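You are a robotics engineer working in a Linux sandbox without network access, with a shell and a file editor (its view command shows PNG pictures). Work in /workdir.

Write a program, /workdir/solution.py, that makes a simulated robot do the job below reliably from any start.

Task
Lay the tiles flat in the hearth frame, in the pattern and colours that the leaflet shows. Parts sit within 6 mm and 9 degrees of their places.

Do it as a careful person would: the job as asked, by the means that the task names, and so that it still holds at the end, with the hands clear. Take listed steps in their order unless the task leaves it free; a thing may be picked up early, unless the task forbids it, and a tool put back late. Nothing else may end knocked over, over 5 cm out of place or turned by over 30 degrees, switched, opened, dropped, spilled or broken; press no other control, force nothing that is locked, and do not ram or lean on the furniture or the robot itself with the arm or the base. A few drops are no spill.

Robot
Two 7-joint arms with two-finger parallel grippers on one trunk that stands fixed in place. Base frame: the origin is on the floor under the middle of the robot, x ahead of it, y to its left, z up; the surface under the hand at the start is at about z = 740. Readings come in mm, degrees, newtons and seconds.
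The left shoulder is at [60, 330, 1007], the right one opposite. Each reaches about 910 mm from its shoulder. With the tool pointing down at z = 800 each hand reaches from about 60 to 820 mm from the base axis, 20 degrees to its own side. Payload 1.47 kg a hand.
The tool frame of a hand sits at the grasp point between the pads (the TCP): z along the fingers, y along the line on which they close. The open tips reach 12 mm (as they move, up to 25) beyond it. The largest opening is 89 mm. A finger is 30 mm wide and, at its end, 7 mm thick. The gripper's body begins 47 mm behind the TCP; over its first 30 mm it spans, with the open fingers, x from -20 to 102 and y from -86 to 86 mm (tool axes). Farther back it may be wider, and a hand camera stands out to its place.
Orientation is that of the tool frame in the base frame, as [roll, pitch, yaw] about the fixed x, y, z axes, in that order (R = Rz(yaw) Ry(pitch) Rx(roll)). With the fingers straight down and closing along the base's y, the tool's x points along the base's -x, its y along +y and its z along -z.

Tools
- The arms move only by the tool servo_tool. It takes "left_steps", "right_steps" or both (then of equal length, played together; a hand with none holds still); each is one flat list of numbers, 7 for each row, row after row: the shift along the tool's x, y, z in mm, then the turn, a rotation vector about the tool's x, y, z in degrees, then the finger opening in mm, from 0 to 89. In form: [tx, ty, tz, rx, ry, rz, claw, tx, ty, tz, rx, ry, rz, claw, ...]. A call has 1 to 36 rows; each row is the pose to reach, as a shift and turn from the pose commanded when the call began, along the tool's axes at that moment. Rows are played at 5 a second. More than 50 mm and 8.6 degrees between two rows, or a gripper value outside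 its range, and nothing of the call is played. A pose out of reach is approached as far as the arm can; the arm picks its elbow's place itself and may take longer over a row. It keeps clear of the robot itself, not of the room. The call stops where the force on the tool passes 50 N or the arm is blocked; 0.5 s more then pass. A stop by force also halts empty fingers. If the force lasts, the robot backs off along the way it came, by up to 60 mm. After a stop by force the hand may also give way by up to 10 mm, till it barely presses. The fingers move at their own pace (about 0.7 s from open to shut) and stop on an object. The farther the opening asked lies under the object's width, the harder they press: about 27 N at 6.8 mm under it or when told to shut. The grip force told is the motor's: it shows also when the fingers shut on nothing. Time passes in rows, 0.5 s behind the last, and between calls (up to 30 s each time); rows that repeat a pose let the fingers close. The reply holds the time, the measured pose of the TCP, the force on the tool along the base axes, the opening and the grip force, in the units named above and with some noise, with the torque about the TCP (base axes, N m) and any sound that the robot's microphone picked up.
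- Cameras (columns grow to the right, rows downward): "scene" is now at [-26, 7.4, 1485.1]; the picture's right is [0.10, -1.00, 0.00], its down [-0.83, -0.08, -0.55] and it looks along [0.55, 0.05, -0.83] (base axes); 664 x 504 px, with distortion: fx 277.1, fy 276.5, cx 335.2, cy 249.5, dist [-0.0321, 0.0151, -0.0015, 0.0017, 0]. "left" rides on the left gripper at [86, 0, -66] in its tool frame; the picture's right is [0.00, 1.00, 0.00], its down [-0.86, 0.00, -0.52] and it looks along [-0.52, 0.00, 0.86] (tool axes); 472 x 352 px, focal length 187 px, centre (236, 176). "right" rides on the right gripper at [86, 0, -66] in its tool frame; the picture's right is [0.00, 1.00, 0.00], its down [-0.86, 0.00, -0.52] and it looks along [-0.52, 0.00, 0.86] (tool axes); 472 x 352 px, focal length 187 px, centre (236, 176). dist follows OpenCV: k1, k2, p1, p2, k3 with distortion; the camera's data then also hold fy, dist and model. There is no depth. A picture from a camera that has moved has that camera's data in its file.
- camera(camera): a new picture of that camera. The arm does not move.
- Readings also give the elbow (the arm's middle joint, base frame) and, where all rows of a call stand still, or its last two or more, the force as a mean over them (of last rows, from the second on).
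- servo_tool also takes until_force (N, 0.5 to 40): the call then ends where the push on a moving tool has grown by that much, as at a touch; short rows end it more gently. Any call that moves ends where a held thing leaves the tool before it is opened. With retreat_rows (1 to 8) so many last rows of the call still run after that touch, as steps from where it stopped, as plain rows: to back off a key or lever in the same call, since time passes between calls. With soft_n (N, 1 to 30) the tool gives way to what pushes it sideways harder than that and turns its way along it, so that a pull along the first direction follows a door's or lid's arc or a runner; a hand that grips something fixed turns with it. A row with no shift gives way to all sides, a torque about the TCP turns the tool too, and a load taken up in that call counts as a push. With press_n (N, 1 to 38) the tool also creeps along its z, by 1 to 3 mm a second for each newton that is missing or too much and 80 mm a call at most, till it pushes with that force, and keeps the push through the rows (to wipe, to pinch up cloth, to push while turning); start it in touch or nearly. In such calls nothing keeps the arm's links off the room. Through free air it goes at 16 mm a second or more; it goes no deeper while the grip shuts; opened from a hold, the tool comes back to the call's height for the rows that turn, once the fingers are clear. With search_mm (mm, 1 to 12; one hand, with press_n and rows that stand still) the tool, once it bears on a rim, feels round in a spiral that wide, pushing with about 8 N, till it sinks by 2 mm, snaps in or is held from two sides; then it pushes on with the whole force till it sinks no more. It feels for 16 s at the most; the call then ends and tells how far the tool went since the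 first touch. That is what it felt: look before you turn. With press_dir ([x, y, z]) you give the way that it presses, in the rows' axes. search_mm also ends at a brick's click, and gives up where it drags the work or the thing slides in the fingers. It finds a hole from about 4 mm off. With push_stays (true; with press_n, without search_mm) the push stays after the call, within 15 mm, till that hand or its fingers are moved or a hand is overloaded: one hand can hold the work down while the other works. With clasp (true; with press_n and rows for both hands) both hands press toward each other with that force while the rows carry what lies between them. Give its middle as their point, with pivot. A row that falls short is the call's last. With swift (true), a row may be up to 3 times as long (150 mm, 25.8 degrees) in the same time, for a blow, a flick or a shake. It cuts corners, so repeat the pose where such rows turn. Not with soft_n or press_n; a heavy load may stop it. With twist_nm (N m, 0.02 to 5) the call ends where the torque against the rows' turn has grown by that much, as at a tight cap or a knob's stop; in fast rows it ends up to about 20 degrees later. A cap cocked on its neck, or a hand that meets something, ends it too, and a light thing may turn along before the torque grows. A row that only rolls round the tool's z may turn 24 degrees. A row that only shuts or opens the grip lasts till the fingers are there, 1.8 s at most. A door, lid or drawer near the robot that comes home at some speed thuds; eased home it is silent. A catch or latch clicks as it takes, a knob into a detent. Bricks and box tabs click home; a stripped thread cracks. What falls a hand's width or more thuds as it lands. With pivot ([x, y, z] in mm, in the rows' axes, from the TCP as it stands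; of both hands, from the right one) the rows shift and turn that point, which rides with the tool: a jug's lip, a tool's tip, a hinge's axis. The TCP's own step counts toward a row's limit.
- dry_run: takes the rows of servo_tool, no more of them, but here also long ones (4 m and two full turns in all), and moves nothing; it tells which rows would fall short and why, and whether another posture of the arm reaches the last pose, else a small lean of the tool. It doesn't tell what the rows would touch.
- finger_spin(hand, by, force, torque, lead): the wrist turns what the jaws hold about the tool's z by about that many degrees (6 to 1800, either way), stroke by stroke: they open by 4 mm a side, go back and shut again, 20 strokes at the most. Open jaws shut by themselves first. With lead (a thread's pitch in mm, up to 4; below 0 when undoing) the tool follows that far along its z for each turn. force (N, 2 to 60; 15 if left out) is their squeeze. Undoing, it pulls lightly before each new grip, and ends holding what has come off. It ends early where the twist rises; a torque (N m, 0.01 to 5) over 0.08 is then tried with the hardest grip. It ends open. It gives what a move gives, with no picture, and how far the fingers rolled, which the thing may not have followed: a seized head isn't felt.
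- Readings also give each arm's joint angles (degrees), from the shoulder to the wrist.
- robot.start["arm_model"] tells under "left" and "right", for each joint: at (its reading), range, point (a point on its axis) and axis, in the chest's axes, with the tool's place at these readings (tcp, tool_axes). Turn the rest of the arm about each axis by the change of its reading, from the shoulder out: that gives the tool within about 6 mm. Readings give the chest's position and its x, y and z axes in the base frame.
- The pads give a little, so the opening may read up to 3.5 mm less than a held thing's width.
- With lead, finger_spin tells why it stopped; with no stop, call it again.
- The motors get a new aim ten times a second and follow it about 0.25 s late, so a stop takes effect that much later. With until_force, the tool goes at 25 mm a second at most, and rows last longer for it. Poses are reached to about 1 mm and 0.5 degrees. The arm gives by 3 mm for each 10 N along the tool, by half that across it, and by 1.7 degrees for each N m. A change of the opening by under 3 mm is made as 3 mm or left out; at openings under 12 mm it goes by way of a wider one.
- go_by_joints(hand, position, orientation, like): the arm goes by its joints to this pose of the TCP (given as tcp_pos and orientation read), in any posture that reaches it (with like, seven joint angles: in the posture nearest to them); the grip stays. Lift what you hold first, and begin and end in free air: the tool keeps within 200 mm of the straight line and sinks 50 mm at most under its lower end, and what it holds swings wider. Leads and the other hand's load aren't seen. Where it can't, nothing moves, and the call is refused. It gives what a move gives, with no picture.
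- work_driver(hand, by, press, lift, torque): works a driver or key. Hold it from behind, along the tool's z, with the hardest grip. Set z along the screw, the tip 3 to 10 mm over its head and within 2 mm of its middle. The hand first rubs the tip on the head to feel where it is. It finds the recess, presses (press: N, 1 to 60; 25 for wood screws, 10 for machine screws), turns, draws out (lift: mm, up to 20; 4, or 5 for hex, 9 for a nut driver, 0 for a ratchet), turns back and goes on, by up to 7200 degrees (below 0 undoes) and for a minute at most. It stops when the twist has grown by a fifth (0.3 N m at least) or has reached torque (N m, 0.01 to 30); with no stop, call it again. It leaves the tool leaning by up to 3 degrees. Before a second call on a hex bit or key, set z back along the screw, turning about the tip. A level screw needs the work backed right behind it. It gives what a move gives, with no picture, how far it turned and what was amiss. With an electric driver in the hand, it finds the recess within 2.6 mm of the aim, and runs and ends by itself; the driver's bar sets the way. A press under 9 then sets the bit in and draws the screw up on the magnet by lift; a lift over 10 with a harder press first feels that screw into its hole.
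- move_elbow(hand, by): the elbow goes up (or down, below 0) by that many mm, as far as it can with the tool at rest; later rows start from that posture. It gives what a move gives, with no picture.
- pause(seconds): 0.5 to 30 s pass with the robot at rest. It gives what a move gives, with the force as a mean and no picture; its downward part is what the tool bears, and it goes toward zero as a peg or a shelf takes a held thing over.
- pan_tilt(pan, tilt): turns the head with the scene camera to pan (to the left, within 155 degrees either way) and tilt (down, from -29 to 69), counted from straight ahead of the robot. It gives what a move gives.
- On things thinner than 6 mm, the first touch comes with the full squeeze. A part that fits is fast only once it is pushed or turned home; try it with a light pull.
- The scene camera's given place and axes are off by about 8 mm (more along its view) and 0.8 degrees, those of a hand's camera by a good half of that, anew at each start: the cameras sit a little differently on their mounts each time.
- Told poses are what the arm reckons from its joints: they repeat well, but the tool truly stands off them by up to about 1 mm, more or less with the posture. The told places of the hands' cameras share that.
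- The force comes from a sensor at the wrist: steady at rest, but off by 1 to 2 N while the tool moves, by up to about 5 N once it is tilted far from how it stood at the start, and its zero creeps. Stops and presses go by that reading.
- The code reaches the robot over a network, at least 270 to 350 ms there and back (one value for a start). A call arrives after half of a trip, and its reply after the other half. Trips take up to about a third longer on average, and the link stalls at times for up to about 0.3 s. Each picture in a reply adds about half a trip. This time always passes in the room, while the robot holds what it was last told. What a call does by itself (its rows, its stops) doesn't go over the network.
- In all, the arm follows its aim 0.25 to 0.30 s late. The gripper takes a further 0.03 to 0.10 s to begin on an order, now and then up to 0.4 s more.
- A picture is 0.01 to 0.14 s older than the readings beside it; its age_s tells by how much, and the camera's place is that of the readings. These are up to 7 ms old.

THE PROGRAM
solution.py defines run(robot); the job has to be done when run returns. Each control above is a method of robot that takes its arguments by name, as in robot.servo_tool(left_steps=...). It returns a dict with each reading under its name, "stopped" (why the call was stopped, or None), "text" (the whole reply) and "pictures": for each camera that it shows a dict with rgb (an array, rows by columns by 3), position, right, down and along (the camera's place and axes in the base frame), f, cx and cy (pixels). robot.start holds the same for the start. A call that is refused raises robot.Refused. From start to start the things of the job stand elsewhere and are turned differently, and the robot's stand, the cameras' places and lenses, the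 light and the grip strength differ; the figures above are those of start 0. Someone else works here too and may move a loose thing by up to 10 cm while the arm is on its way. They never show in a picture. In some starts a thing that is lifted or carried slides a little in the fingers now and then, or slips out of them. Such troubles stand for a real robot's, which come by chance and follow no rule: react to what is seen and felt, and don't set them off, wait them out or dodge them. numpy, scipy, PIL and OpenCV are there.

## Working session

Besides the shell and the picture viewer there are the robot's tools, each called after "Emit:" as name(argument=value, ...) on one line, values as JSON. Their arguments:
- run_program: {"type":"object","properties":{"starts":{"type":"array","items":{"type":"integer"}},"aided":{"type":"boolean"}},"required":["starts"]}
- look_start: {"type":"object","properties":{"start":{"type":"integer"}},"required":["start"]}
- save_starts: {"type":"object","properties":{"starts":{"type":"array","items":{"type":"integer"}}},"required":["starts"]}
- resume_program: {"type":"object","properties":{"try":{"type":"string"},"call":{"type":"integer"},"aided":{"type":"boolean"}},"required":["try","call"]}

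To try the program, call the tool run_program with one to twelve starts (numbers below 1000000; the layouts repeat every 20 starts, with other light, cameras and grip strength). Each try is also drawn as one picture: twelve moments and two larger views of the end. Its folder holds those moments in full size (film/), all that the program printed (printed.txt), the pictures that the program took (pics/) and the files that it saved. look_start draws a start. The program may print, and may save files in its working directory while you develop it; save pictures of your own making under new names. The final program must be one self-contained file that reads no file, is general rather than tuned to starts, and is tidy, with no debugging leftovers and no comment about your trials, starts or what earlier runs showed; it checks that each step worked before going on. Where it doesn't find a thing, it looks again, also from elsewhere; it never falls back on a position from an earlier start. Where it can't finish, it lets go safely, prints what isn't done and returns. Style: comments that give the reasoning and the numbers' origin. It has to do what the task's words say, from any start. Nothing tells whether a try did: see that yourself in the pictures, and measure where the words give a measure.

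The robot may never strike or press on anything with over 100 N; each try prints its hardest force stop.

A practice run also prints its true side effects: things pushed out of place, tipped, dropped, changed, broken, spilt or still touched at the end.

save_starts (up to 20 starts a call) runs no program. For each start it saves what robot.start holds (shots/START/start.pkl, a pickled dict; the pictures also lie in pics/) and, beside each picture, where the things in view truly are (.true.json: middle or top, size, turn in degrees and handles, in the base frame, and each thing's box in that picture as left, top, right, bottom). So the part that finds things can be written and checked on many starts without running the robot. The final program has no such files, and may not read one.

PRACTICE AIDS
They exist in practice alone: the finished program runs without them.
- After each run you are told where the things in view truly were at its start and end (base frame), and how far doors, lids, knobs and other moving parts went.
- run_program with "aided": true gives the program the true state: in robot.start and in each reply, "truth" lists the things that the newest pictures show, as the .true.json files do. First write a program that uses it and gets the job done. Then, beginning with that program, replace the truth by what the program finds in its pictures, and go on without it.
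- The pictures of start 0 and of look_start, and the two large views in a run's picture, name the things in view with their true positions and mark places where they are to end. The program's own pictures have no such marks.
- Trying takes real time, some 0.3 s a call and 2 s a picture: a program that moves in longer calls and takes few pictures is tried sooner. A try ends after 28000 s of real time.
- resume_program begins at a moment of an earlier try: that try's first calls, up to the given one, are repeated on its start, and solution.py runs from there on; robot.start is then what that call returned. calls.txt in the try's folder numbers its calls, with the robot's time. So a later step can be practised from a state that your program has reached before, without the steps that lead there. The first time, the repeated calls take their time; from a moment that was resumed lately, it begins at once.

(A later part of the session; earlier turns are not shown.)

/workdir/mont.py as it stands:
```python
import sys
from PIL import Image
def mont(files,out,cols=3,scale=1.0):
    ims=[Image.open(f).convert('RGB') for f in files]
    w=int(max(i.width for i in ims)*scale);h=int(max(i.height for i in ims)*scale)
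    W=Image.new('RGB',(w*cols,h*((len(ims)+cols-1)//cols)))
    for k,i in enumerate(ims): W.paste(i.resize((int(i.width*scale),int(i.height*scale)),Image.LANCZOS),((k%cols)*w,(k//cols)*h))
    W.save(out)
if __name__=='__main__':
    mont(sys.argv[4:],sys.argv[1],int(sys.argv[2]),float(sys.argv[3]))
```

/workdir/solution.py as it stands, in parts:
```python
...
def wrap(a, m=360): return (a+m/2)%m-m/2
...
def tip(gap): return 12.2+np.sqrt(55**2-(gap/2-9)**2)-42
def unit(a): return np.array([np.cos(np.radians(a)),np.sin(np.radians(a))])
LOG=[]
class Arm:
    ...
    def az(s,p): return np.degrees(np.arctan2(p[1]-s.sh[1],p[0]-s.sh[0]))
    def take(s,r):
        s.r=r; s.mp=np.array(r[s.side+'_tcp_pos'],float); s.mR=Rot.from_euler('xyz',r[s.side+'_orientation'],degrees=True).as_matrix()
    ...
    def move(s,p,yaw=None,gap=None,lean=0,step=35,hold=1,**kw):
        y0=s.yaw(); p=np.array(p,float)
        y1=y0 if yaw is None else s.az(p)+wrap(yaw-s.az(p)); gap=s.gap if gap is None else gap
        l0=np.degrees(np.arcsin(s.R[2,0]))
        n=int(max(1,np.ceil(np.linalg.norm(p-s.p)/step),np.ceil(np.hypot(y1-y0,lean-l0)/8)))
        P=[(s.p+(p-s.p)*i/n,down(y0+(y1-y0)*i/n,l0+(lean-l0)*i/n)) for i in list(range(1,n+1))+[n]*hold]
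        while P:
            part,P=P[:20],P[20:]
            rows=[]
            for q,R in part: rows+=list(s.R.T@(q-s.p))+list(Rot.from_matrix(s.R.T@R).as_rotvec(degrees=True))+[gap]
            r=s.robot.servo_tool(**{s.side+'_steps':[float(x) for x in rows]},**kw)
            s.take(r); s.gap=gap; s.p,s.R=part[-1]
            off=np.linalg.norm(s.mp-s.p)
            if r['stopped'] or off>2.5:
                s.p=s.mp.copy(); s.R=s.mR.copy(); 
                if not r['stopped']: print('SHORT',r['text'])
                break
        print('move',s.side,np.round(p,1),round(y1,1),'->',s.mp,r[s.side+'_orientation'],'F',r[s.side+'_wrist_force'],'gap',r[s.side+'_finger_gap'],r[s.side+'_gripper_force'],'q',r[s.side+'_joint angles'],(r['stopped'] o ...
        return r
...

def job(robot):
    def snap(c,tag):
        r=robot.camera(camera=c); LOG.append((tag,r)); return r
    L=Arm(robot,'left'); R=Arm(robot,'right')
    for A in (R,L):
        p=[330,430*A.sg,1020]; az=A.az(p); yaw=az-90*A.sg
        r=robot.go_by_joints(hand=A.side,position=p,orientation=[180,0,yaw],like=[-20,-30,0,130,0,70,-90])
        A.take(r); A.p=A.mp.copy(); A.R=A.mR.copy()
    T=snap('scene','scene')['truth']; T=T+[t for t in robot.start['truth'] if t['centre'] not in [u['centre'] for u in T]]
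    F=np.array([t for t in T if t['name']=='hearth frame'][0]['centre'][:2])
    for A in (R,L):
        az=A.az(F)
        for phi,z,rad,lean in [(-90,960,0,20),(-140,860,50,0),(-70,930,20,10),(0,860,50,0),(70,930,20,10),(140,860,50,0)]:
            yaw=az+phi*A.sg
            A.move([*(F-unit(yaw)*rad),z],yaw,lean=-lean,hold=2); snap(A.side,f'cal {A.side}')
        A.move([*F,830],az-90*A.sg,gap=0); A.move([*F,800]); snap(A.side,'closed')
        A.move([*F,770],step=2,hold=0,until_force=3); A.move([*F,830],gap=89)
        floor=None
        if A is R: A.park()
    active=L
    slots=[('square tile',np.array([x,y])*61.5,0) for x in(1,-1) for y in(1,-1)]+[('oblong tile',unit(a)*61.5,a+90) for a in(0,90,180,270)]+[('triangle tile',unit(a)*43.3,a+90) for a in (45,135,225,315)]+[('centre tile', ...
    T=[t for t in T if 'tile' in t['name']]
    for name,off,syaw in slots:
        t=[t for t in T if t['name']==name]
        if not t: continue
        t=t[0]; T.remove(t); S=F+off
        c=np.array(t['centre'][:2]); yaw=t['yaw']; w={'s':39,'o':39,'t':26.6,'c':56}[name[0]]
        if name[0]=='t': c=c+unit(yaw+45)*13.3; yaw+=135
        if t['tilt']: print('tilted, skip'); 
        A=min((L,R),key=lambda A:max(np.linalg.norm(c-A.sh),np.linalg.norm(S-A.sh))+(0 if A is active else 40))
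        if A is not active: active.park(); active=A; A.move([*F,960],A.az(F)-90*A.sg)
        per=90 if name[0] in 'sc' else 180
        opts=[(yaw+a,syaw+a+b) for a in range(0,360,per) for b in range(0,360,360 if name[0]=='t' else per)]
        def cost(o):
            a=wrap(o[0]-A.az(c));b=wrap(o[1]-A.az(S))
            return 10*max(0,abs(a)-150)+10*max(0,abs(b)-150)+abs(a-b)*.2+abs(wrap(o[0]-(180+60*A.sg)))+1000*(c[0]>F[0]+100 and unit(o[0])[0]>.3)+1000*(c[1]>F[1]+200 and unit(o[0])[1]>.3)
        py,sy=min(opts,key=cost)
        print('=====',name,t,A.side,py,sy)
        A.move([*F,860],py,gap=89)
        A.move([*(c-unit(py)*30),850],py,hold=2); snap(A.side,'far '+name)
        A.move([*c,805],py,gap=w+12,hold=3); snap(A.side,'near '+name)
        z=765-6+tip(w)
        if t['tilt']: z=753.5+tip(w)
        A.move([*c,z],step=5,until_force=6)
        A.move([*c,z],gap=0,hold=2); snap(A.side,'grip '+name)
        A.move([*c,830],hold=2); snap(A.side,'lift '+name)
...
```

View /workdir/runs/005_start0/film.png

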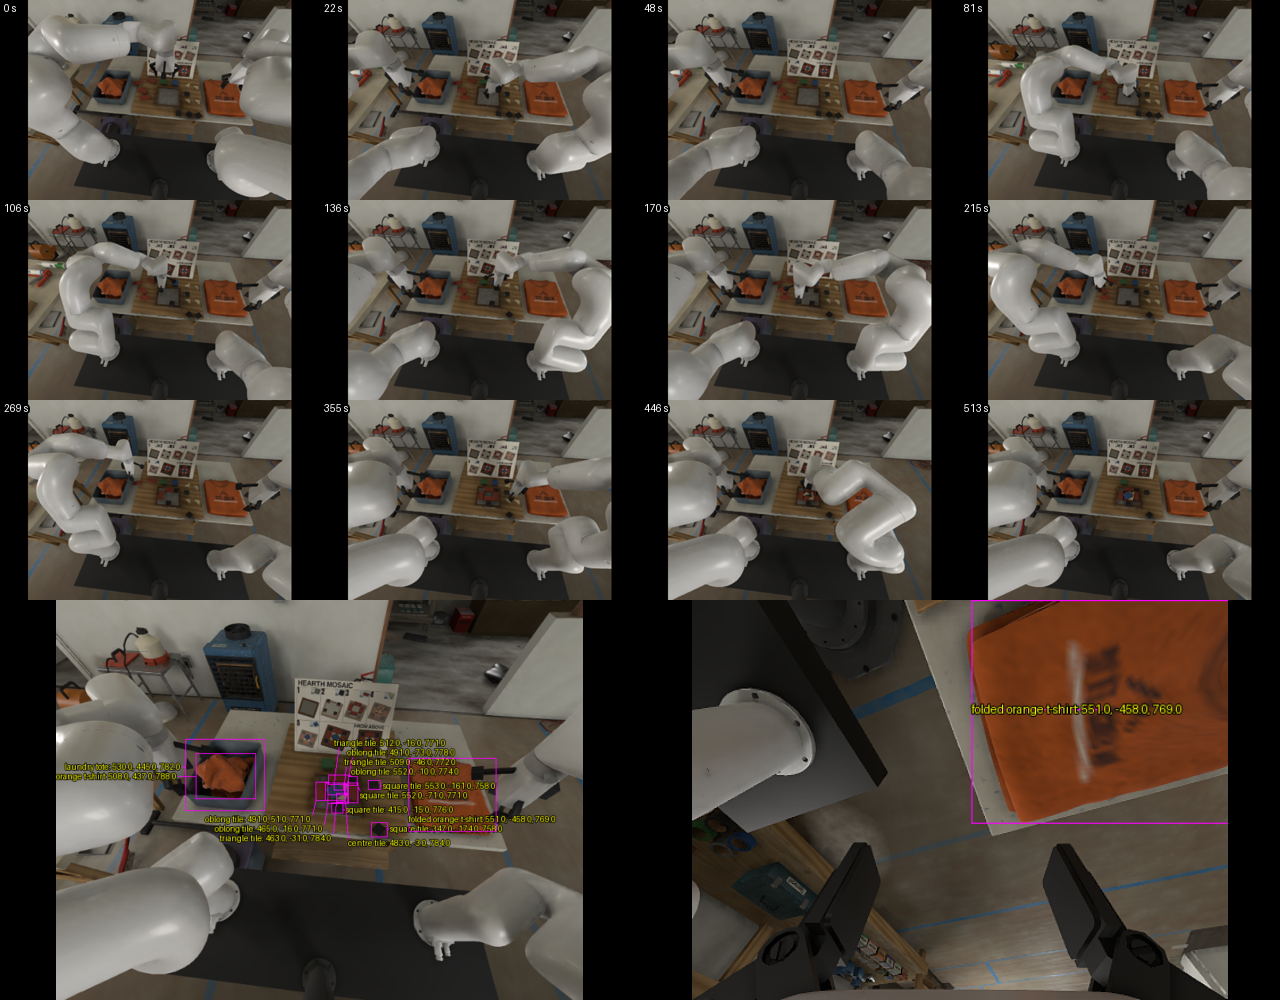

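```bash
cd /workdir; grep -e 'left the tool' -e '====' -e slot runs/005_start0/printed.txt | cut -c1-250; grep -A14 -e "== triangle" runs/005_start0/printed.txt | grep '^move' | cut -c1-140 | head -40;  python3 - <<'E'
import pickle
from PIL import Image
log=pickle.load(open('runs/005_start0/log.pkl','rb'))
import os; os.makedirs('v/l5',exist_ok=True)
for i,(t,r) in enumerate(log):
    p=list(r['pictures'].values())[0]
    Image.fromarray(p['rgb']).save(f'v/l5/{i}.png')
print([(i,t) for i,(t,r) in enumerate(log)])
print([t for t in log[0][1]['truth'] if 'tote' in t['name']])
E
```

```text
===== square tile {'name': 'square tile', 'centre': [349.0, -93.0, 758.0], 'size': [39.0, 39.0, 13.0], 'yaw': -5.0, 'tilt': 0, 'foot_top_z': [752.0, 765.0]} left 265.0 270
move left [490. -10. 830.] -95.0 -> [482.5 -14.6 829.7] [179.7, -0.2, -95.2] F [0.4, 0.1, 0.0] gap 0.0 20.8 q [3.4, 30.2, 40.0, 108.2, -24.3, 50.6, -39.8] stopped in row 5 (left hand): the held thing left the tool; the comman 97.9 []
   slot [551.5  51.5] 0 {'name': 'square tile', 'centre': [424.0, -42.0, 775.0], 'size': [39.0, 39.0, 13.0], 'yaw': -7.0, 'tilt': 10, 'foot_top_z': [765.0, 785.0]}
===== square tile {'name': 'square tile', 'centre': [348.0, -240.0, 758.0], 'size': [39.0, 39.0, 13.0], 'yaw': 121.0, 'tilt': 0, 'foot_top_z': [752.0, 765.0]} right 121.0 90
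   slot [551.5 -71.5] 0 {'name': 'square tile', 'centre': [551.0, -71.0, 771.0], 'size': [39.0, 39.0, 13.0], 'yaw': 90.0, 'tilt': 0, 'foot_top_z': [765.0, 778.0]}
===== square tile {'name': 'square tile', 'centre': [535.0, -163.0, 758.0], 'size': [39.0, 39.0, 13.0], 'yaw': -85.0, 'tilt': 0, 'foot_top_z': [752.0, 765.0]} right 95.0 450
move right [ 535. -163.  830.] 95.0 -> [ 534.3 -162.7  830.4] [179.9, 0.1, 95.0] F [-0.4, 0.2, 0.1] gap 0.0 22.1 q [-21.6, 22.7, 43.3, 119.0, -21.7, 46.2, -60.3] stopped in row 4 (right hand): the held thing left the tool; the comma 157.4 []
   slot [428.5  51.5] 0 {'name': 'square tile', 'centre': [424.0, -42.0, 775.0], 'size': [39.0, 39.0, 13.0], 'yaw': -7.0, 'tilt': 10, 'foot_top_z': [765.0, 785.0]}
===== square tile {'name': 'square tile', 'centre': [350.0, -172.0, 758.0], 'size': [39.0, 39.0, 13.0], 'yaw': -129.0, 'tilt': 0, 'foot_top_z': [752.0, 765.0]} right 141.0 540
move right [ 350. -172.  830.] 141.0 -> [ 350.2 -172.3  830.3] [179.9, -0.1, 141.1] F [-0.4, 0.2, -0.1] gap 0.0 21.4 q [-27.8, -23.0, 59.3, 154.4, 30.4, 41.9, -135.2] stopped in row 4 (right hand): the held thing left the tool; the comma 184.4 []
   slot [428.5 -71.5] 0 {'name': 'square tile', 'centre': [423.0, -14.0, 775.0], 'size': [39.0, 39.0, 13.0], 'yaw': -1.0, 'tilt': 11, 'foot_top_z': [765.0, 785.0]}
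===== oblong tile {'name': 'oblong tile', 'centre': [533.0, 209.0, 758.0], 'size': [80.0, 39.0, 13.0], 'yaw': -110.0, 'tilt': 0, 'foot_top_z': [752.0, 765.0]} left -110.0 270
   slot [551.5 -10. ] 90 {'name': 'oblong tile', 'centre': [552.0, -10.0, 771.0], 'size': [80.0, 39.0, 13.0], 'yaw': -90.0, 'tilt': 0, 'foot_top_z': [765.0, 778.0]}
===== oblong tile {'name': 'oblong tile', 'centre': [465.0, 175.0, 758.0], 'size': [80.0, 39.0, 13.0], 'yaw': -85.0, 'tilt': 0, 'foot_top_z': [752.0, 765.0]} left -85.0 180
   slot [490.   51.5] 180 {'name': 'oblong tile', 'centre': [491.0, 51.0, 771.0], 'size': [80.0, 39.0, 13.0], 'yaw': -180.0, 'tilt': 0, 'foot_top_z': [765.0, 778.0]}
===== oblong tile {'name': 'oblong tile', 'centre': [618.0, 269.0, 756.0], 'size': [80.0, 39.0, 13.0], 'yaw': -80.0, 'tilt': 14, 'foot_top_z': [740.0, 773.0]} left -80.0 270
===== oblong tile {'name': 'oblong tile', 'centre': [340.0, 87.0, 758.0], 'size': [80.0, 39.0, 13.0], 'yaw': -80.0, 'tilt': 0, 'foot_top_z': [752.0, 765.0]} left -80.0 270
move left [428.5 -10.  830. ] -90.0 -> [428.5  -9.3 829.9] [180.0, -0.3, -89.9] F [0.0, 0.4, 0.1] gap 0.0 3.0 q [1.7, 22.2, 42.9, 119.6, -20.8, 45.5, -32.6] stopped in row 4 (left hand): the held thing left the tool; the comman 305.4 []
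   slot [428.5 -10. ] 270 {'name': 'oblong tile', 'centre': [465.0, -16.0, 771.0], 'size': [80.0, 39.0, 13.0], 'yaw': -91.0, 'tilt': 0, 'foot_top_z': [765.0, 778.0]}
===== oblong tile {'name': 'oblong tile', 'centre': [652.0, 151.0, 758.0], 'size': [80.0, 39.0, 13.0], 'yaw': 61.0, 'tilt': 0, 'foot_top_z': [752.0, 765.0]} left 241.0 540
   slot [490.  -71.5] 360 {'name': 'oblong tile', 'centre': [490.0, -73.0, 778.0], 'size': [80.0, 39.0, 13.0], 'yaw': 0.0, 'tilt': 21, 'foot_top_z': [765.0, 791.0]}
===== triangle tile {'name': 'triangle tile', 'centre': [463.0, -164.0, 758.0], 'size': [38.0, 38.0, 13.0], 'yaw': -85.0, 'tilt': 0, 'foot_top_z': [752.0, 765.0]} right 50.0 135
move right [520.6  20.6 830. ] 135.0 -> [509.8  10.3 831. ] [-179.8, 0.0, 106.1] F [0.1, 0.0, 0.4] gap 0.0 21.7 q [-111.9, -32.2, 144.2, 103.2, 23.3, 52.3, -84.2] stopped in row 8 (right hand): the held thing left the tool; the comma 369.5 []
   slot [520.61772363  20.61772363] 135 {'name': 'triangle tile', 'centre': [501.0, 5.0, 771.0], 'size': [38.0, 38.0, 13.0], 'yaw': -35.0, 'tilt': 0, 'foot_top_z': [765.0, 778.0]}
===== triangle tile {'name': 'triangle tile', 'centre': [463.0, -239.0, 758.0], 'size': [38.0, 38.0, 13.0], 'yaw': -92.0, 'tilt': 0, 'foot_top_z': [752.0, 765.0]} right 223.0 405
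move right [490. -10. 830.] -137.0 -> [490.  -10.4 829.3] [-179.6, 0.3, -136.8] F [0.4, 0.7, 0.3] gap 0.0 21.8 q [-82.8, -54.9, 104.5, 107.7, 58.5, 67.8, 137.1] stopped in row 8 (right hand): the held thing left the tool; the comma 399.7 []
   slot [459.38227637  20.61772363] 225 {'name': 'triangle tile', 'centre': [501.0, 5.0, 771.0], 'size': [38.0, 38.0, 13.0], 'yaw': -35.0, 'tilt': 0, 'foot_top_z': [765.0, 778.0]}
===== triangle tile {'name': 'triangle tile', 'centre': [639.0, -170.0, 758.0], 'size': [38.0, 38.0, 13.0], 'yaw': 171.0, 'tilt': 0, 'foot_top_z': [752.0, 765.0]} right 486.0 495
   slot [459.38227637 -40.61772363] 315 {'name': 'triangle tile', 'centre': [467.0, -33.0, 784.0], 'size': [38.0, 38.0, 13.0], 'yaw': 175.0, 'tilt': 0, 'foot_top_z': [778.0, 790.0]}
===== triangle tile {'name': 'triangle tile', 'centre': [608.0, -239.0, 758.0], 'size': [38.0, 38.0, 13.0], 'yaw': -94.0, 'tilt': 0, 'foot_top_z': [752.0, 765.0]} right 221.0 585
   slot [520.61772363 -40.61772363] 405 {'name': 'triangle tile', 'centre': [506.0, -39.0, 773.0], 'size': [38.0, 38.0, 13.0], 'yaw': -163.0, 'tilt': 90, 'foot_top_z': [747.0, 798.0]}
===== centre tile {'name': 'centre tile', 'centre': [650.0, -60.0, 758.0], 'size': [56.0, 56.0, 13.0], 'yaw': -90.0, 'tilt': 0, 'foot_top_z': [752.0, 765.0]} right 90.0 495
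   slot [490. -10.] 45 {'name': 'centre tile', 'centre': [483.0, -3.0, 784.0], 'size': [56.0, 56.0, 13.0], 'yaw': -52.0, 'tilt': 0, 'foot_top_z': [778.0, 790.0]}
move right [490. -10. 860.] 50.0 -> [489.7  -9.8 860.9] [-179.7, 0.2, 50.0] F [-0.3, 0.6, 0.3] gap 88.4 0.1 q [-100.1, -28.1, 131.2, 108.8, 
move right [ 453.9 -195.5  850. ] 50.0 -> [ 453.4 -195.2  850.6] [-179.7, 0.2, 50.1] F [-0.2, 0.4, 0.1] gap 88.4 0.0 q [-91.6, -0.9, 110.5, 
move right [ 473.2 -172.5  805. ] 50.0 -> [ 472.7 -172.7  805.7] [180.0, -0.2, 50.1] F [-0.3, 0.3, 0.1] gap 38.8 0.0 q [-103.1, -18.3, 124.3
move right [ 473.2 -172.5  784. ] 50.0 -> [ 472.6 -172.1  784.8] [180.0, -0.1, 50.1] F [-0.3, 0.5, -0.1] gap 38.8 0.0 q [-106.1, -21.8, 128.
move right [ 473.2 -172.5  784. ] 50.0 -> [ 472.3 -172.1  784.8] [-179.8, 0.0, 50.1] F [-0.3, 0.2, 0.3] gap 27.6 27.6 q [-106.2, -21.8, 128.
move right [ 473.2 -172.5  830. ] 50.0 -> [ 472.5 -172.3  830.4] [-179.8, 0.0, 50.1] F [-0.4, 0.2, -0.1] gap 27.6 26.7 q [-98.1, -14.6, 118.
move right [490. -10. 830.] 50.0 -> [488.8  -9.4 830.8] [-179.8, 0.0, 50.1] F [-0.2, 0.4, 0.1] gap 27.6 26.7 q [-100.7, -31.1, 132.6, 110.4,
move right [520.6  20.6 830. ] 135.0 -> [509.8  10.3 831. ] [-179.8, 0.0, 106.1] F [0.1, 0.0, 0.4] gap 0.0 21.7 q [-111.9, -32.2, 144.2, 103
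move right [520.6  20.6 807. ] 106.1 -> [520.6  20.8 807. ] [-179.8, -0.1, 106.0] F [-0.2, 0.6, 0.0] gap 0.0 21.6 q [-113.8, -37.2, 145.7, 9
move right [520.6  20.6 797. ] 106.1 -> [520.8  20.7 802. ] [-179.7, 0.0, 106.0] F [-0.5, 0.7, 0.6] gap 0.0 21.6 q [-113.8, -37.8, 145.8, 99
move right [520.8  20.7 802. ] 106.0 -> [520.8  20.8 802.4] [179.8, 0.0, 106.0] F [0.0, 0.6, 1.4] gap 34.8 0.1 q [-113.5, -37.5, 145.6, 100.
move right [520.6  20.6 840. ] 106.0 -> [519.8  20.9 839.6] [179.8, 0.0, 106.0] F [-0.2, 0.8, 0.2] gap 88.8 0.0 q [-111.6, -34.2, 143.0, 99.
move right [490. -10. 860.] -137.0 -> [489.3 -10.2 859.6] [-179.8, 0.3, -136.9] F [-0.1, 0.4, 0.3] gap 88.8 0.0 q [-81.2, -53.8, 100.6, 106.
move right [ 494.  -228.3  850. ] -137.0 -> [ 494.2 -228.3  849.2] [-179.8, 0.3, -136.8] F [-0.3, 0.2, 0.2] gap 88.8 0.1 q [-87.0, -46.7, 92
move right [ 472.1 -248.7  805. ] -137.0 -> [ 472.2 -248.8  803.9] [-179.8, 0.4, -136.7] F [-0.2, 0.4, 0.4] gap 38.4 0.1 q [-88.0, -46.9, 96
move right [ 472.1 -248.7  784. ] -137.0 -> [ 472.2 -248.2  783. ] [-179.8, 0.4, -136.7] F [0.1, 0.4, 0.0] gap 38.4 0.0 q [-90.7, -47.8, 101
move right [ 472.1 -248.7  784. ] -137.0 -> [ 472.2 -248.1  783.2] [-179.8, 0.4, -136.7] F [0.0, 0.5, 0.6] gap 27.6 26.8 q [-90.7, -47.8, 10
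move right [ 472.1 -248.7  830. ] -137.0 -> [ 471.9 -248.8  828.9] [-179.8, 0.4, -136.7] F [-0.1, 0.1, 0.0] gap 27.6 26.9 q [-85.1, -45.9, 9
move right [490. -10. 830.] -137.0 -> [490.  -10.4 829.3] [-179.6, 0.3, -136.8] F [0.4, 0.7, 0.3] gap 0.0 21.8 q [-82.8, -54.9, 104.5, 107.7
move right [459.4  20.6 830. ] 45.0 -> [460.2  21.  829.8] [179.9, 0.2, 45.0] F [0.0, 0.1, 0.4] gap 0.0 22.2 q [-94.0, -31.9, 130.2, 111.0, 
move right [459.4  20.6 807. ] 45.0 -> [459.2  20.7 807.1] [179.9, 0.2, 45.0] F [-0.1, 0.0, 0.5] gap 0.0 22.1 q [-95.1, -34.3, 131.9, 111.6,
move right [459.4  20.6 797. ] 45.0 -> [459.2  20.6 802.2] [179.9, 0.2, 45.0] F [0.1, 0.3, 0.8] gap 0.0 22.0 q [-95.4, -34.9, 132.3, 111.7, 
move right [459.2  20.6 802.2] 45.0 -> [459.3  20.6 802.5] [-179.7, -0.1, 45.0] F [-0.4, 0.7, 0.7] gap 34.8 0.1 q [-95.5, -34.6, 132.4, 111.
move right [459.4  20.6 840. ] 45.0 -> [460.   20.1 840.2] [179.9, -0.3, 45.0] F [0.2, 0.1, 0.2] gap 88.8 0.1 q [-92.3, -30.9, 128.2, 111.3,
move right [490. -10. 860.] 126.0 -> [489.9  -9.5 859.8] [179.9, -0.1, 126.2] F [-0.2, 0.3, 0.3] gap 88.8 0.1 q [-108.2, -24.3, 141.1, 109.8
move right [ 645.9 -202.1  850. ] 126.0 -> [ 646.4 -202.   848.8] [179.9, -0.2, 126.1] F [-0.1, 0.2, 0.2] gap 88.8 0.0 q [-137.9, -38.0, 142
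move right [ 628.2 -177.8  805. ] 126.0 -> [ 628.5 -177.5  803.7] [179.8, -0.1, 126.0] F [0.1, 0.2, 0.1] gap 38.4 0.1 q [-134.7, -40.0, 143.
move right [ 628.2 -177.8  784. ] 126.0 -> [ 628.5 -177.8  782.7] [179.8, -0.1, 126.0] F [-0.1, 0.2, 0.0] gap 38.4 0.0 q [-135.2, -42.1, 144
move right [ 628.2 -177.8  784. ] 126.0 -> [ 628.5 -177.7  782.8] [179.8, -0.1, 126.0] F [0.1, 0.5, 0.5] gap 27.6 26.7 q [-135.2, -42.1, 144
move right [ 628.2 -177.8  830. ] 126.0 -> [ 628.4 -178.   829.1] [179.8, -0.1, 126.0] F [0.1, 0.0, 0.1] gap 27.6 26.7 q [-134.4, -37.4, 142
move right [490. -10. 830.] 126.0 -> [490.4  -9.7 829.8] [179.8, -0.1, 126.0] F [-0.1, 0.3, 0.0] gap 27.6 26.9 q [-108.0, -27.8, 141.2, 110.
move right [459.4 -40.6 830. ] 135.0 -> [459.3 -40.3 829.9] [179.6, -0.2, 135.0] F [0.0, 0.2, -0.2] gap 27.6 27.0 q [-106.7, -19.4, 141.2, 1
move right [490. -10. 860.] -139.0 -> [489.3 -10.4 859.5] [179.6, 0.3, -138.8] F [0.1, 0.2, 0.3] gap 88.8 0.1 q [-81.4, -54.7, 100.0, 106.5,
move right [ 639.4 -229.4  850. ] -139.0 -> [ 638.7 -229.1  848.2] [179.6, 0.3, -138.7] F [-0.4, 0.3, 0.1] gap 88.8 0.1 q [-119.2, -58.1, 10
move right [ 616.7 -249.   805. ] -139.0 -> [ 616.4 -248.4  803.2] [179.5, 0.2, -138.6] F [-0.3, 0.4, 0.2] gap 38.8 0.0 q [-117.7, -58.7, 10
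move right [ 616.7 -249.   784. ] -139.0 -> [ 616.7 -249.1  782. ] [179.5, 0.1, -138.6] F [-0.2, 0.2, 0.4] gap 38.8 0.1 q [-118.6, -60.4, 11
move right [ 616.7 -249.   784. ] -139.0 -> [ 616.6 -249.   782.1] [179.5, 0.2, -138.6] F [-0.1, 0.2, 0.7] gap 27.6 27.1 q [-118.6, -60.4, 1
move right [ 616.7 -249.   830. ] -139.0 -> [ 616.4 -248.8  828.3] [179.5, 0.1, -138.6] F [-0.1, 0.3, -0.2] gap 27.6 27.0 q [-116.9, -57.1, 
move right [490. -10. 830.] -139.0 -> [488.9  -9.9 829.9] [179.5, 0.1, -138.6] F [-0.4, 0.3, -0.1] gap 27.6 27.3 q [-82.6, -56.4, 103.1, 107
move right [520.6 -40.6 830. ] -135.0 -> [520.2 -41.1 829.3] [179.6, 0.2, -134.9] F [-0.2, 0.5, -0.2] gap 27.6 26.5 q [-89.1, -55.7, 105.0, 
[(0, 'scene'), (1, 'cal right'), (2, 'cal right'), (3, 'cal right'), (4, 'cal right'), (5, 'cal right'), (6, 'cal right'), (7, 'closed'), (8, 'cal left'), (9, 'cal left'), (10, 'cal left'), (11, 'cal left'), (12, 'cal left'), (13, 'cal left'), (14, 'closed'), (15, 'far square tile'), (16, 'near square tile'), (17, 'grip square tile'), (18, 'lift square tile'), (19, 'over square tile'), (20, 'hover square tile'), (21, 'in square tile'), (22, 'placed square tile'), (23, 'far square tile'), (24, 'near square tile'), (25, 'grip square tile'), (26, 'lift square tile'), (27, 'over square tile'), (28, 'hover square tile'), (29, 'in square tile'), (30, 'placed square tile'), (31, 'far square tile'), (32, 'near square tile'), (33, 'grip square tile'), (34, 'lift square tile'), (35, 'over square tile'), (36, 'hover square tile'), (37, 'in square tile'), (38, 'placed square tile'), (39, 'far square tile'), (40, 'near square tile'), (41, 'grip square tile'), (42, 'lift square tile'), (43, 'over square tile'), (44, 'hover square tile'), (45, 'in square tile'), (46, 'placed square tile'), (47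, 'far oblong tile'), (48, 'near oblong tile'), (49, 'grip oblong tile'), (50, 'lift oblong tile'), (51, 'over oblong tile'), (52, 'hover oblong tile'), (53, 'in oblong tile'), (54, 'placed oblong tile'), (55, 'far oblong tile'), (56, 'near oblong tile'), (57, 'grip oblong tile'), (58, 'lift oblong tile'), (59, 'over oblong tile'), (60, 'hover oblong tile'), (61, 'in oblong tile'), (62, 'placed oblong tile'), (63, 'far oblong tile'), (64, 'near oblong tile'), (65, 'grip oblong tile'), (66, 'lift oblong tile'), (67, 'setdown'), (68, 'after setdown'), (69, 'far oblong tile'), (70, 'near oblong tile'), (71, 'grip oblong tile'), (72, 'lift oblong tile'), (73, 'over oblong tile'), (74, 'hover oblong tile'), (75, 'in oblong tile'), (76, 'placed oblong tile'), (77, 'far oblong tile'), (78, 'near oblong tile'), (79, 'grip oblong tile'), (80, 'lift oblong tile'), (81, 'over oblong tile'), (82, 'hover oblong tile'), (83, 'in oblong tile'), (84, 'placed oblong tile'), (85, 'far triangle tile'), (86, 'near triangle tile'), (87, 'grip triangle tile'), (88, 'lift triangle tile'), (89, 'over triangle tile'), (90, 'hover triangle tile'), (91, 'in triangle tile'), (92, 'placed triangle tile'), (93, 'far triangle tile'), (94, 'near triangle tile'), (95, 'grip triangle tile'), (96, 'lift triangle tile'), (97, 'over triangle tile'), (98, 'hover triangle tile'), (99, 'in triangle tile'), (100, 'placed triangle tile'), (101, 'far triangle tile'), (102, 'near triangle tile'), (103, 'grip triangle tile'), (104, 'lift triangle tile'), (105, 'over triangle tile'), (106, 'hover triangle tile'), (107, 'in triangle tile'), (108, 'placed triangle tile'), (109, 'far triangle tile'), (110, 'near triangle tile'), (111, 'grip triangle tile'), (112, 'lift triangle tile'), (113, 'over triangle tile'), (114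, 'hover triangle tile'), (115, 'in triangle tile'), (116, 'placed triangle tile'), (117, 'far centre tile'), (118, 'near centre tile'), (119, 'grip centre tile'), (120, 'lift centre tile'), (121, 'over centre tile'), (122, 'hover centre tile'), (123, 'in centre tile'), (124, 'placed centre tile'), (125, 'final'), (126, 'end')]
[{'name': 'laundry tote', 'centre': [530.0, 445.0, 782.0], 'size': [225.0, 295.0, 85.0], 'yaw': -90.0, 'tilt': 0, 'foot_top_z': [740.0, 825.0]}]
```

```bash
cd /workdir; P=v/l5; python3 mont.py v/a.png 3 1.15 $P/17.png $P/18.png $P/20.png $P/25.png $P/26.png $P/28.png $P/29.png $P/30.png $P/34.png;  python3 mont.py v/b.png 3 1.15 $P/50.png $P/52.png $P/54.png $P/72.png $P/87.png $P/88.png $P/104.png $P/120.png $P/125.png
```

```text
(no output)
```

View /workdir/v/a.png

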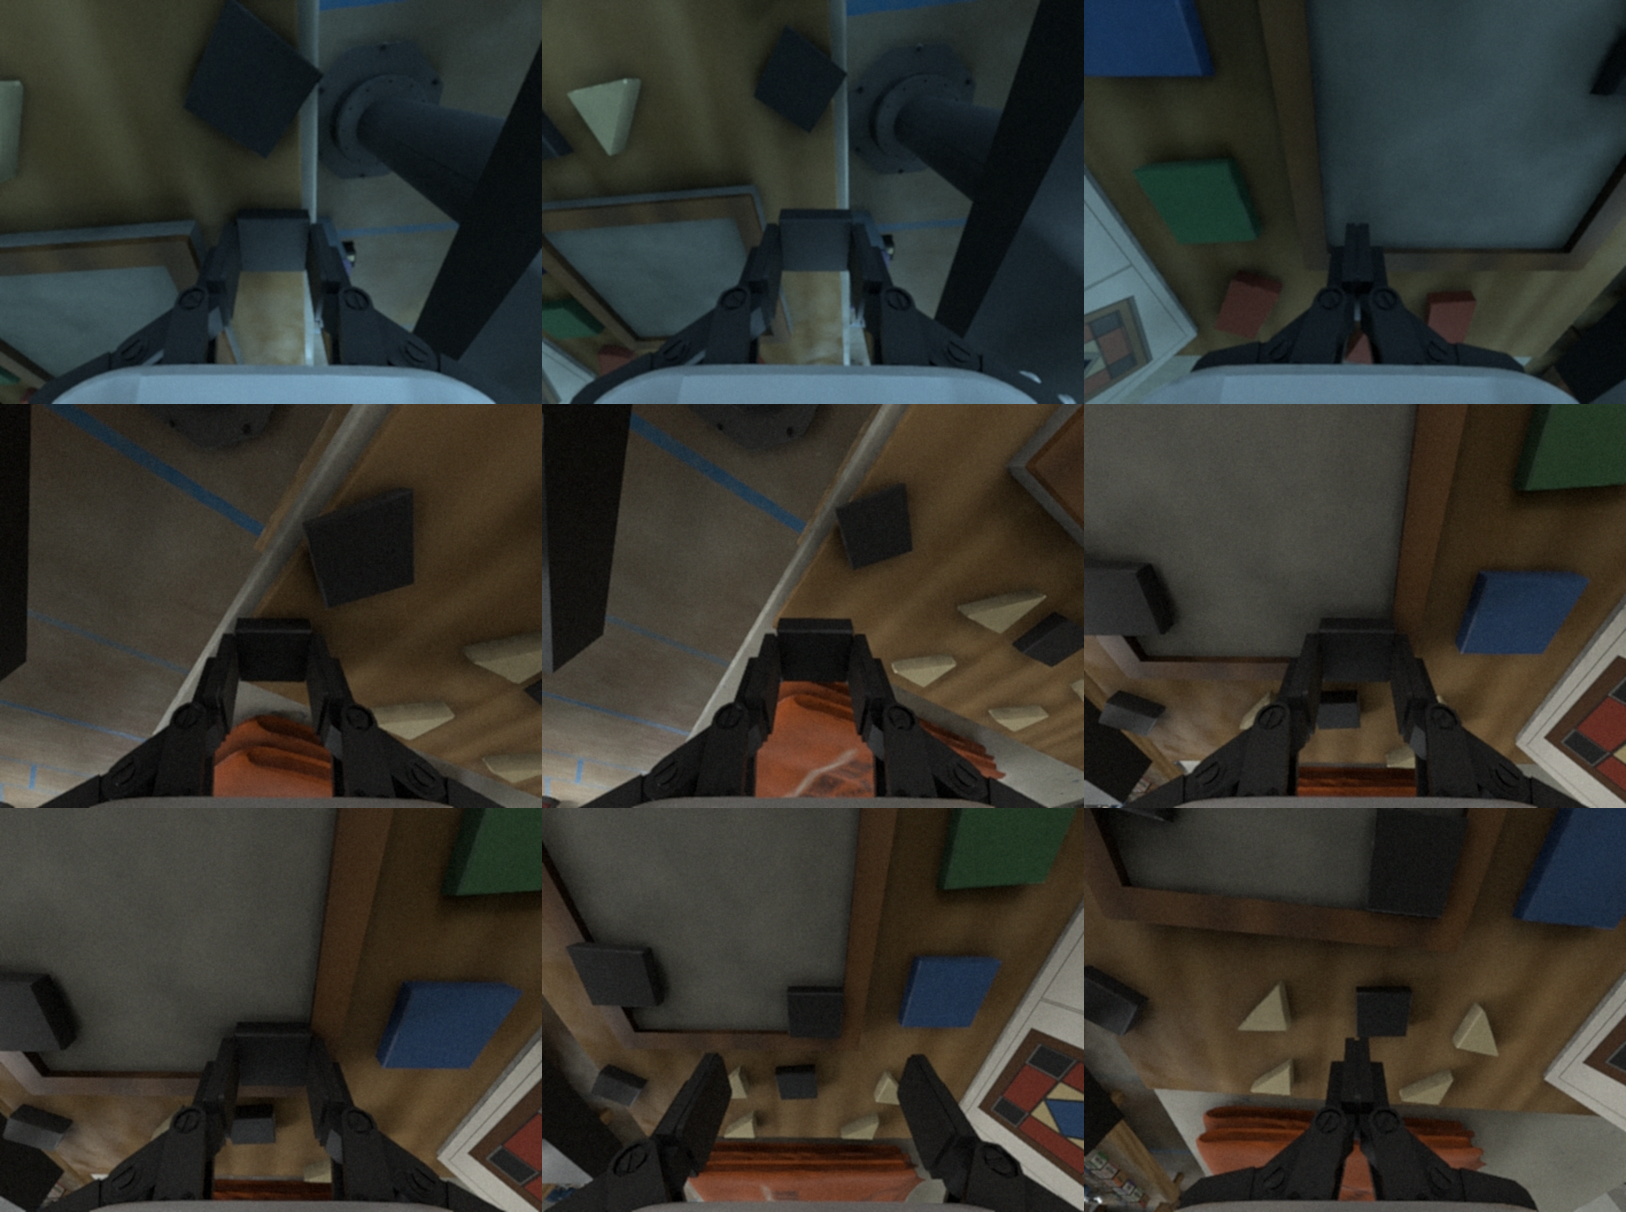

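View /workdir/v/b.png

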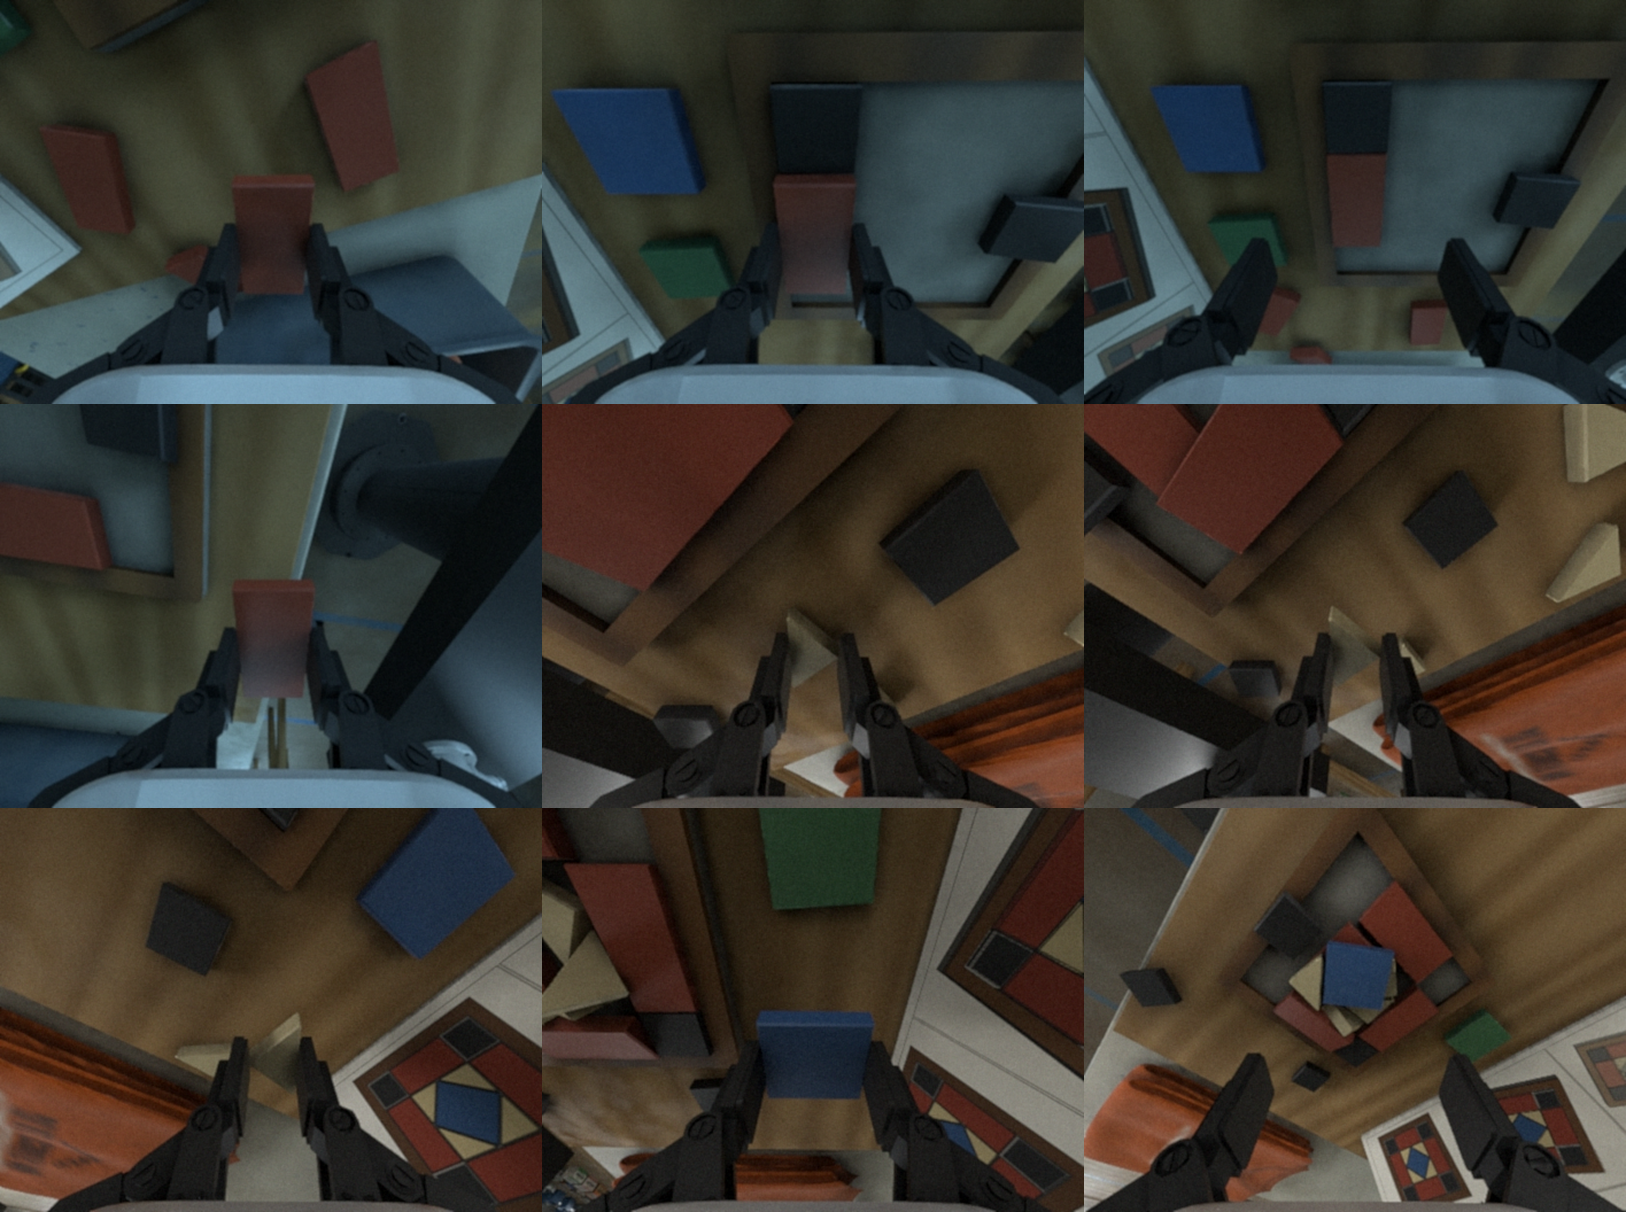

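```bash
cd /workdir; cp solution.py aided1.py; python3 - <<'E'
s=open('aided1.py').read()
s=s[:s.index("def job(robot)")]
s=s.replace("        print('move'","        if r['stopped'] and 'left the' in r['stopped']: print('move'")
s+='''
def job(robot):
    def snap(c,tag):
        r=robot.camera(camera=c); LOG.append((tag,r)); return r
    L=Arm(robot,'left'); R=Arm(robot,'right')
    for A in (R,L):
        p=[330,430*A.sg,1020]; az=A.az(p); yaw=az-90*A.sg
        r=robot.go_by_joints(hand=A.side,position=p,orientation=[180,0,yaw],like=[-20,-30,0,130,0,70,-90])
        A.take(r); A.p=A.mp.copy(); A.R=A.mR.copy()
    T=snap('scene','scene')['truth']; T=T+[t for t in robot.start['truth'] if t['centre'] not in [u['centre'] for u in T]]
    F=np.array([t for t in T if t['name']=='hearth frame'][0]['centre'][:2])
    A=L; name='oblong tile'; w=39
    t=min([t for t in T if t['name']==name and not t['tilt']],key=lambda t:np.linalg.norm(t['centre'][:2]-F))
    A.move([*F,950],270)
    for k in range(14):
        depth=[6,11.5][k%2]
        c=np.array(t['centre'][:2]); py=270+wrap(t['yaw']-270,180)
        A.move([*(c-unit(py)*30),850],py,gap=89)
        T=snap(A.side,'far')['truth']; t=min([u for u in T if u['name']==name],key=lambda u:np.linalg.norm(u['centre'][:2]-c))
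        if np.linalg.norm(t['centre'][:2]-c)>2: print('moved',c,t)
        c=np.array(t['centre'][:2]); py=270+wrap(t['yaw']-270,180); top=t['foot_top_z'][1]
        A.move([*c,820],py,gap=w+12,hold=2)
        z=top-depth+tip(w)
        A.move([*c,z],step=5,until_force=6)
        A.move([*c,z],gap=0,hold=2); t0=A.r['time']
        res='kept'
        for q in ([*c,830],[*F,830],[*(F+[20,-20]),830],[*F,830]):
            r=A.move(q,270)
            if r['stopped']: res='LOST'; break
        if res=='kept':
            snap(A.side,'held')
            A.move([*F,765+13-depth+tip(w)+8]); r=A.move([*F,785],step=2,until_force=2)
            print('   touch z',r['left_tcp_pos'][2]-(778-depth+tip(w)),r['left_orientation'])
            A.move(A.p,gap=w+10,hold=2)
        A.move([*A.p[:2],850],gap=89)
        T=snap(A.side,'after')['truth']; t=min([u for u in T if u['name']==name],key=lambda u:np.linalg.norm(u['centre'][:2]-A.p[:2]))
        print(k,depth,res,t0,np.array(t['centre'][:2])-F,t['yaw'],t['tilt'])
'''
open('solution.py','w').write(s)
E
```

```text
(no output)
```

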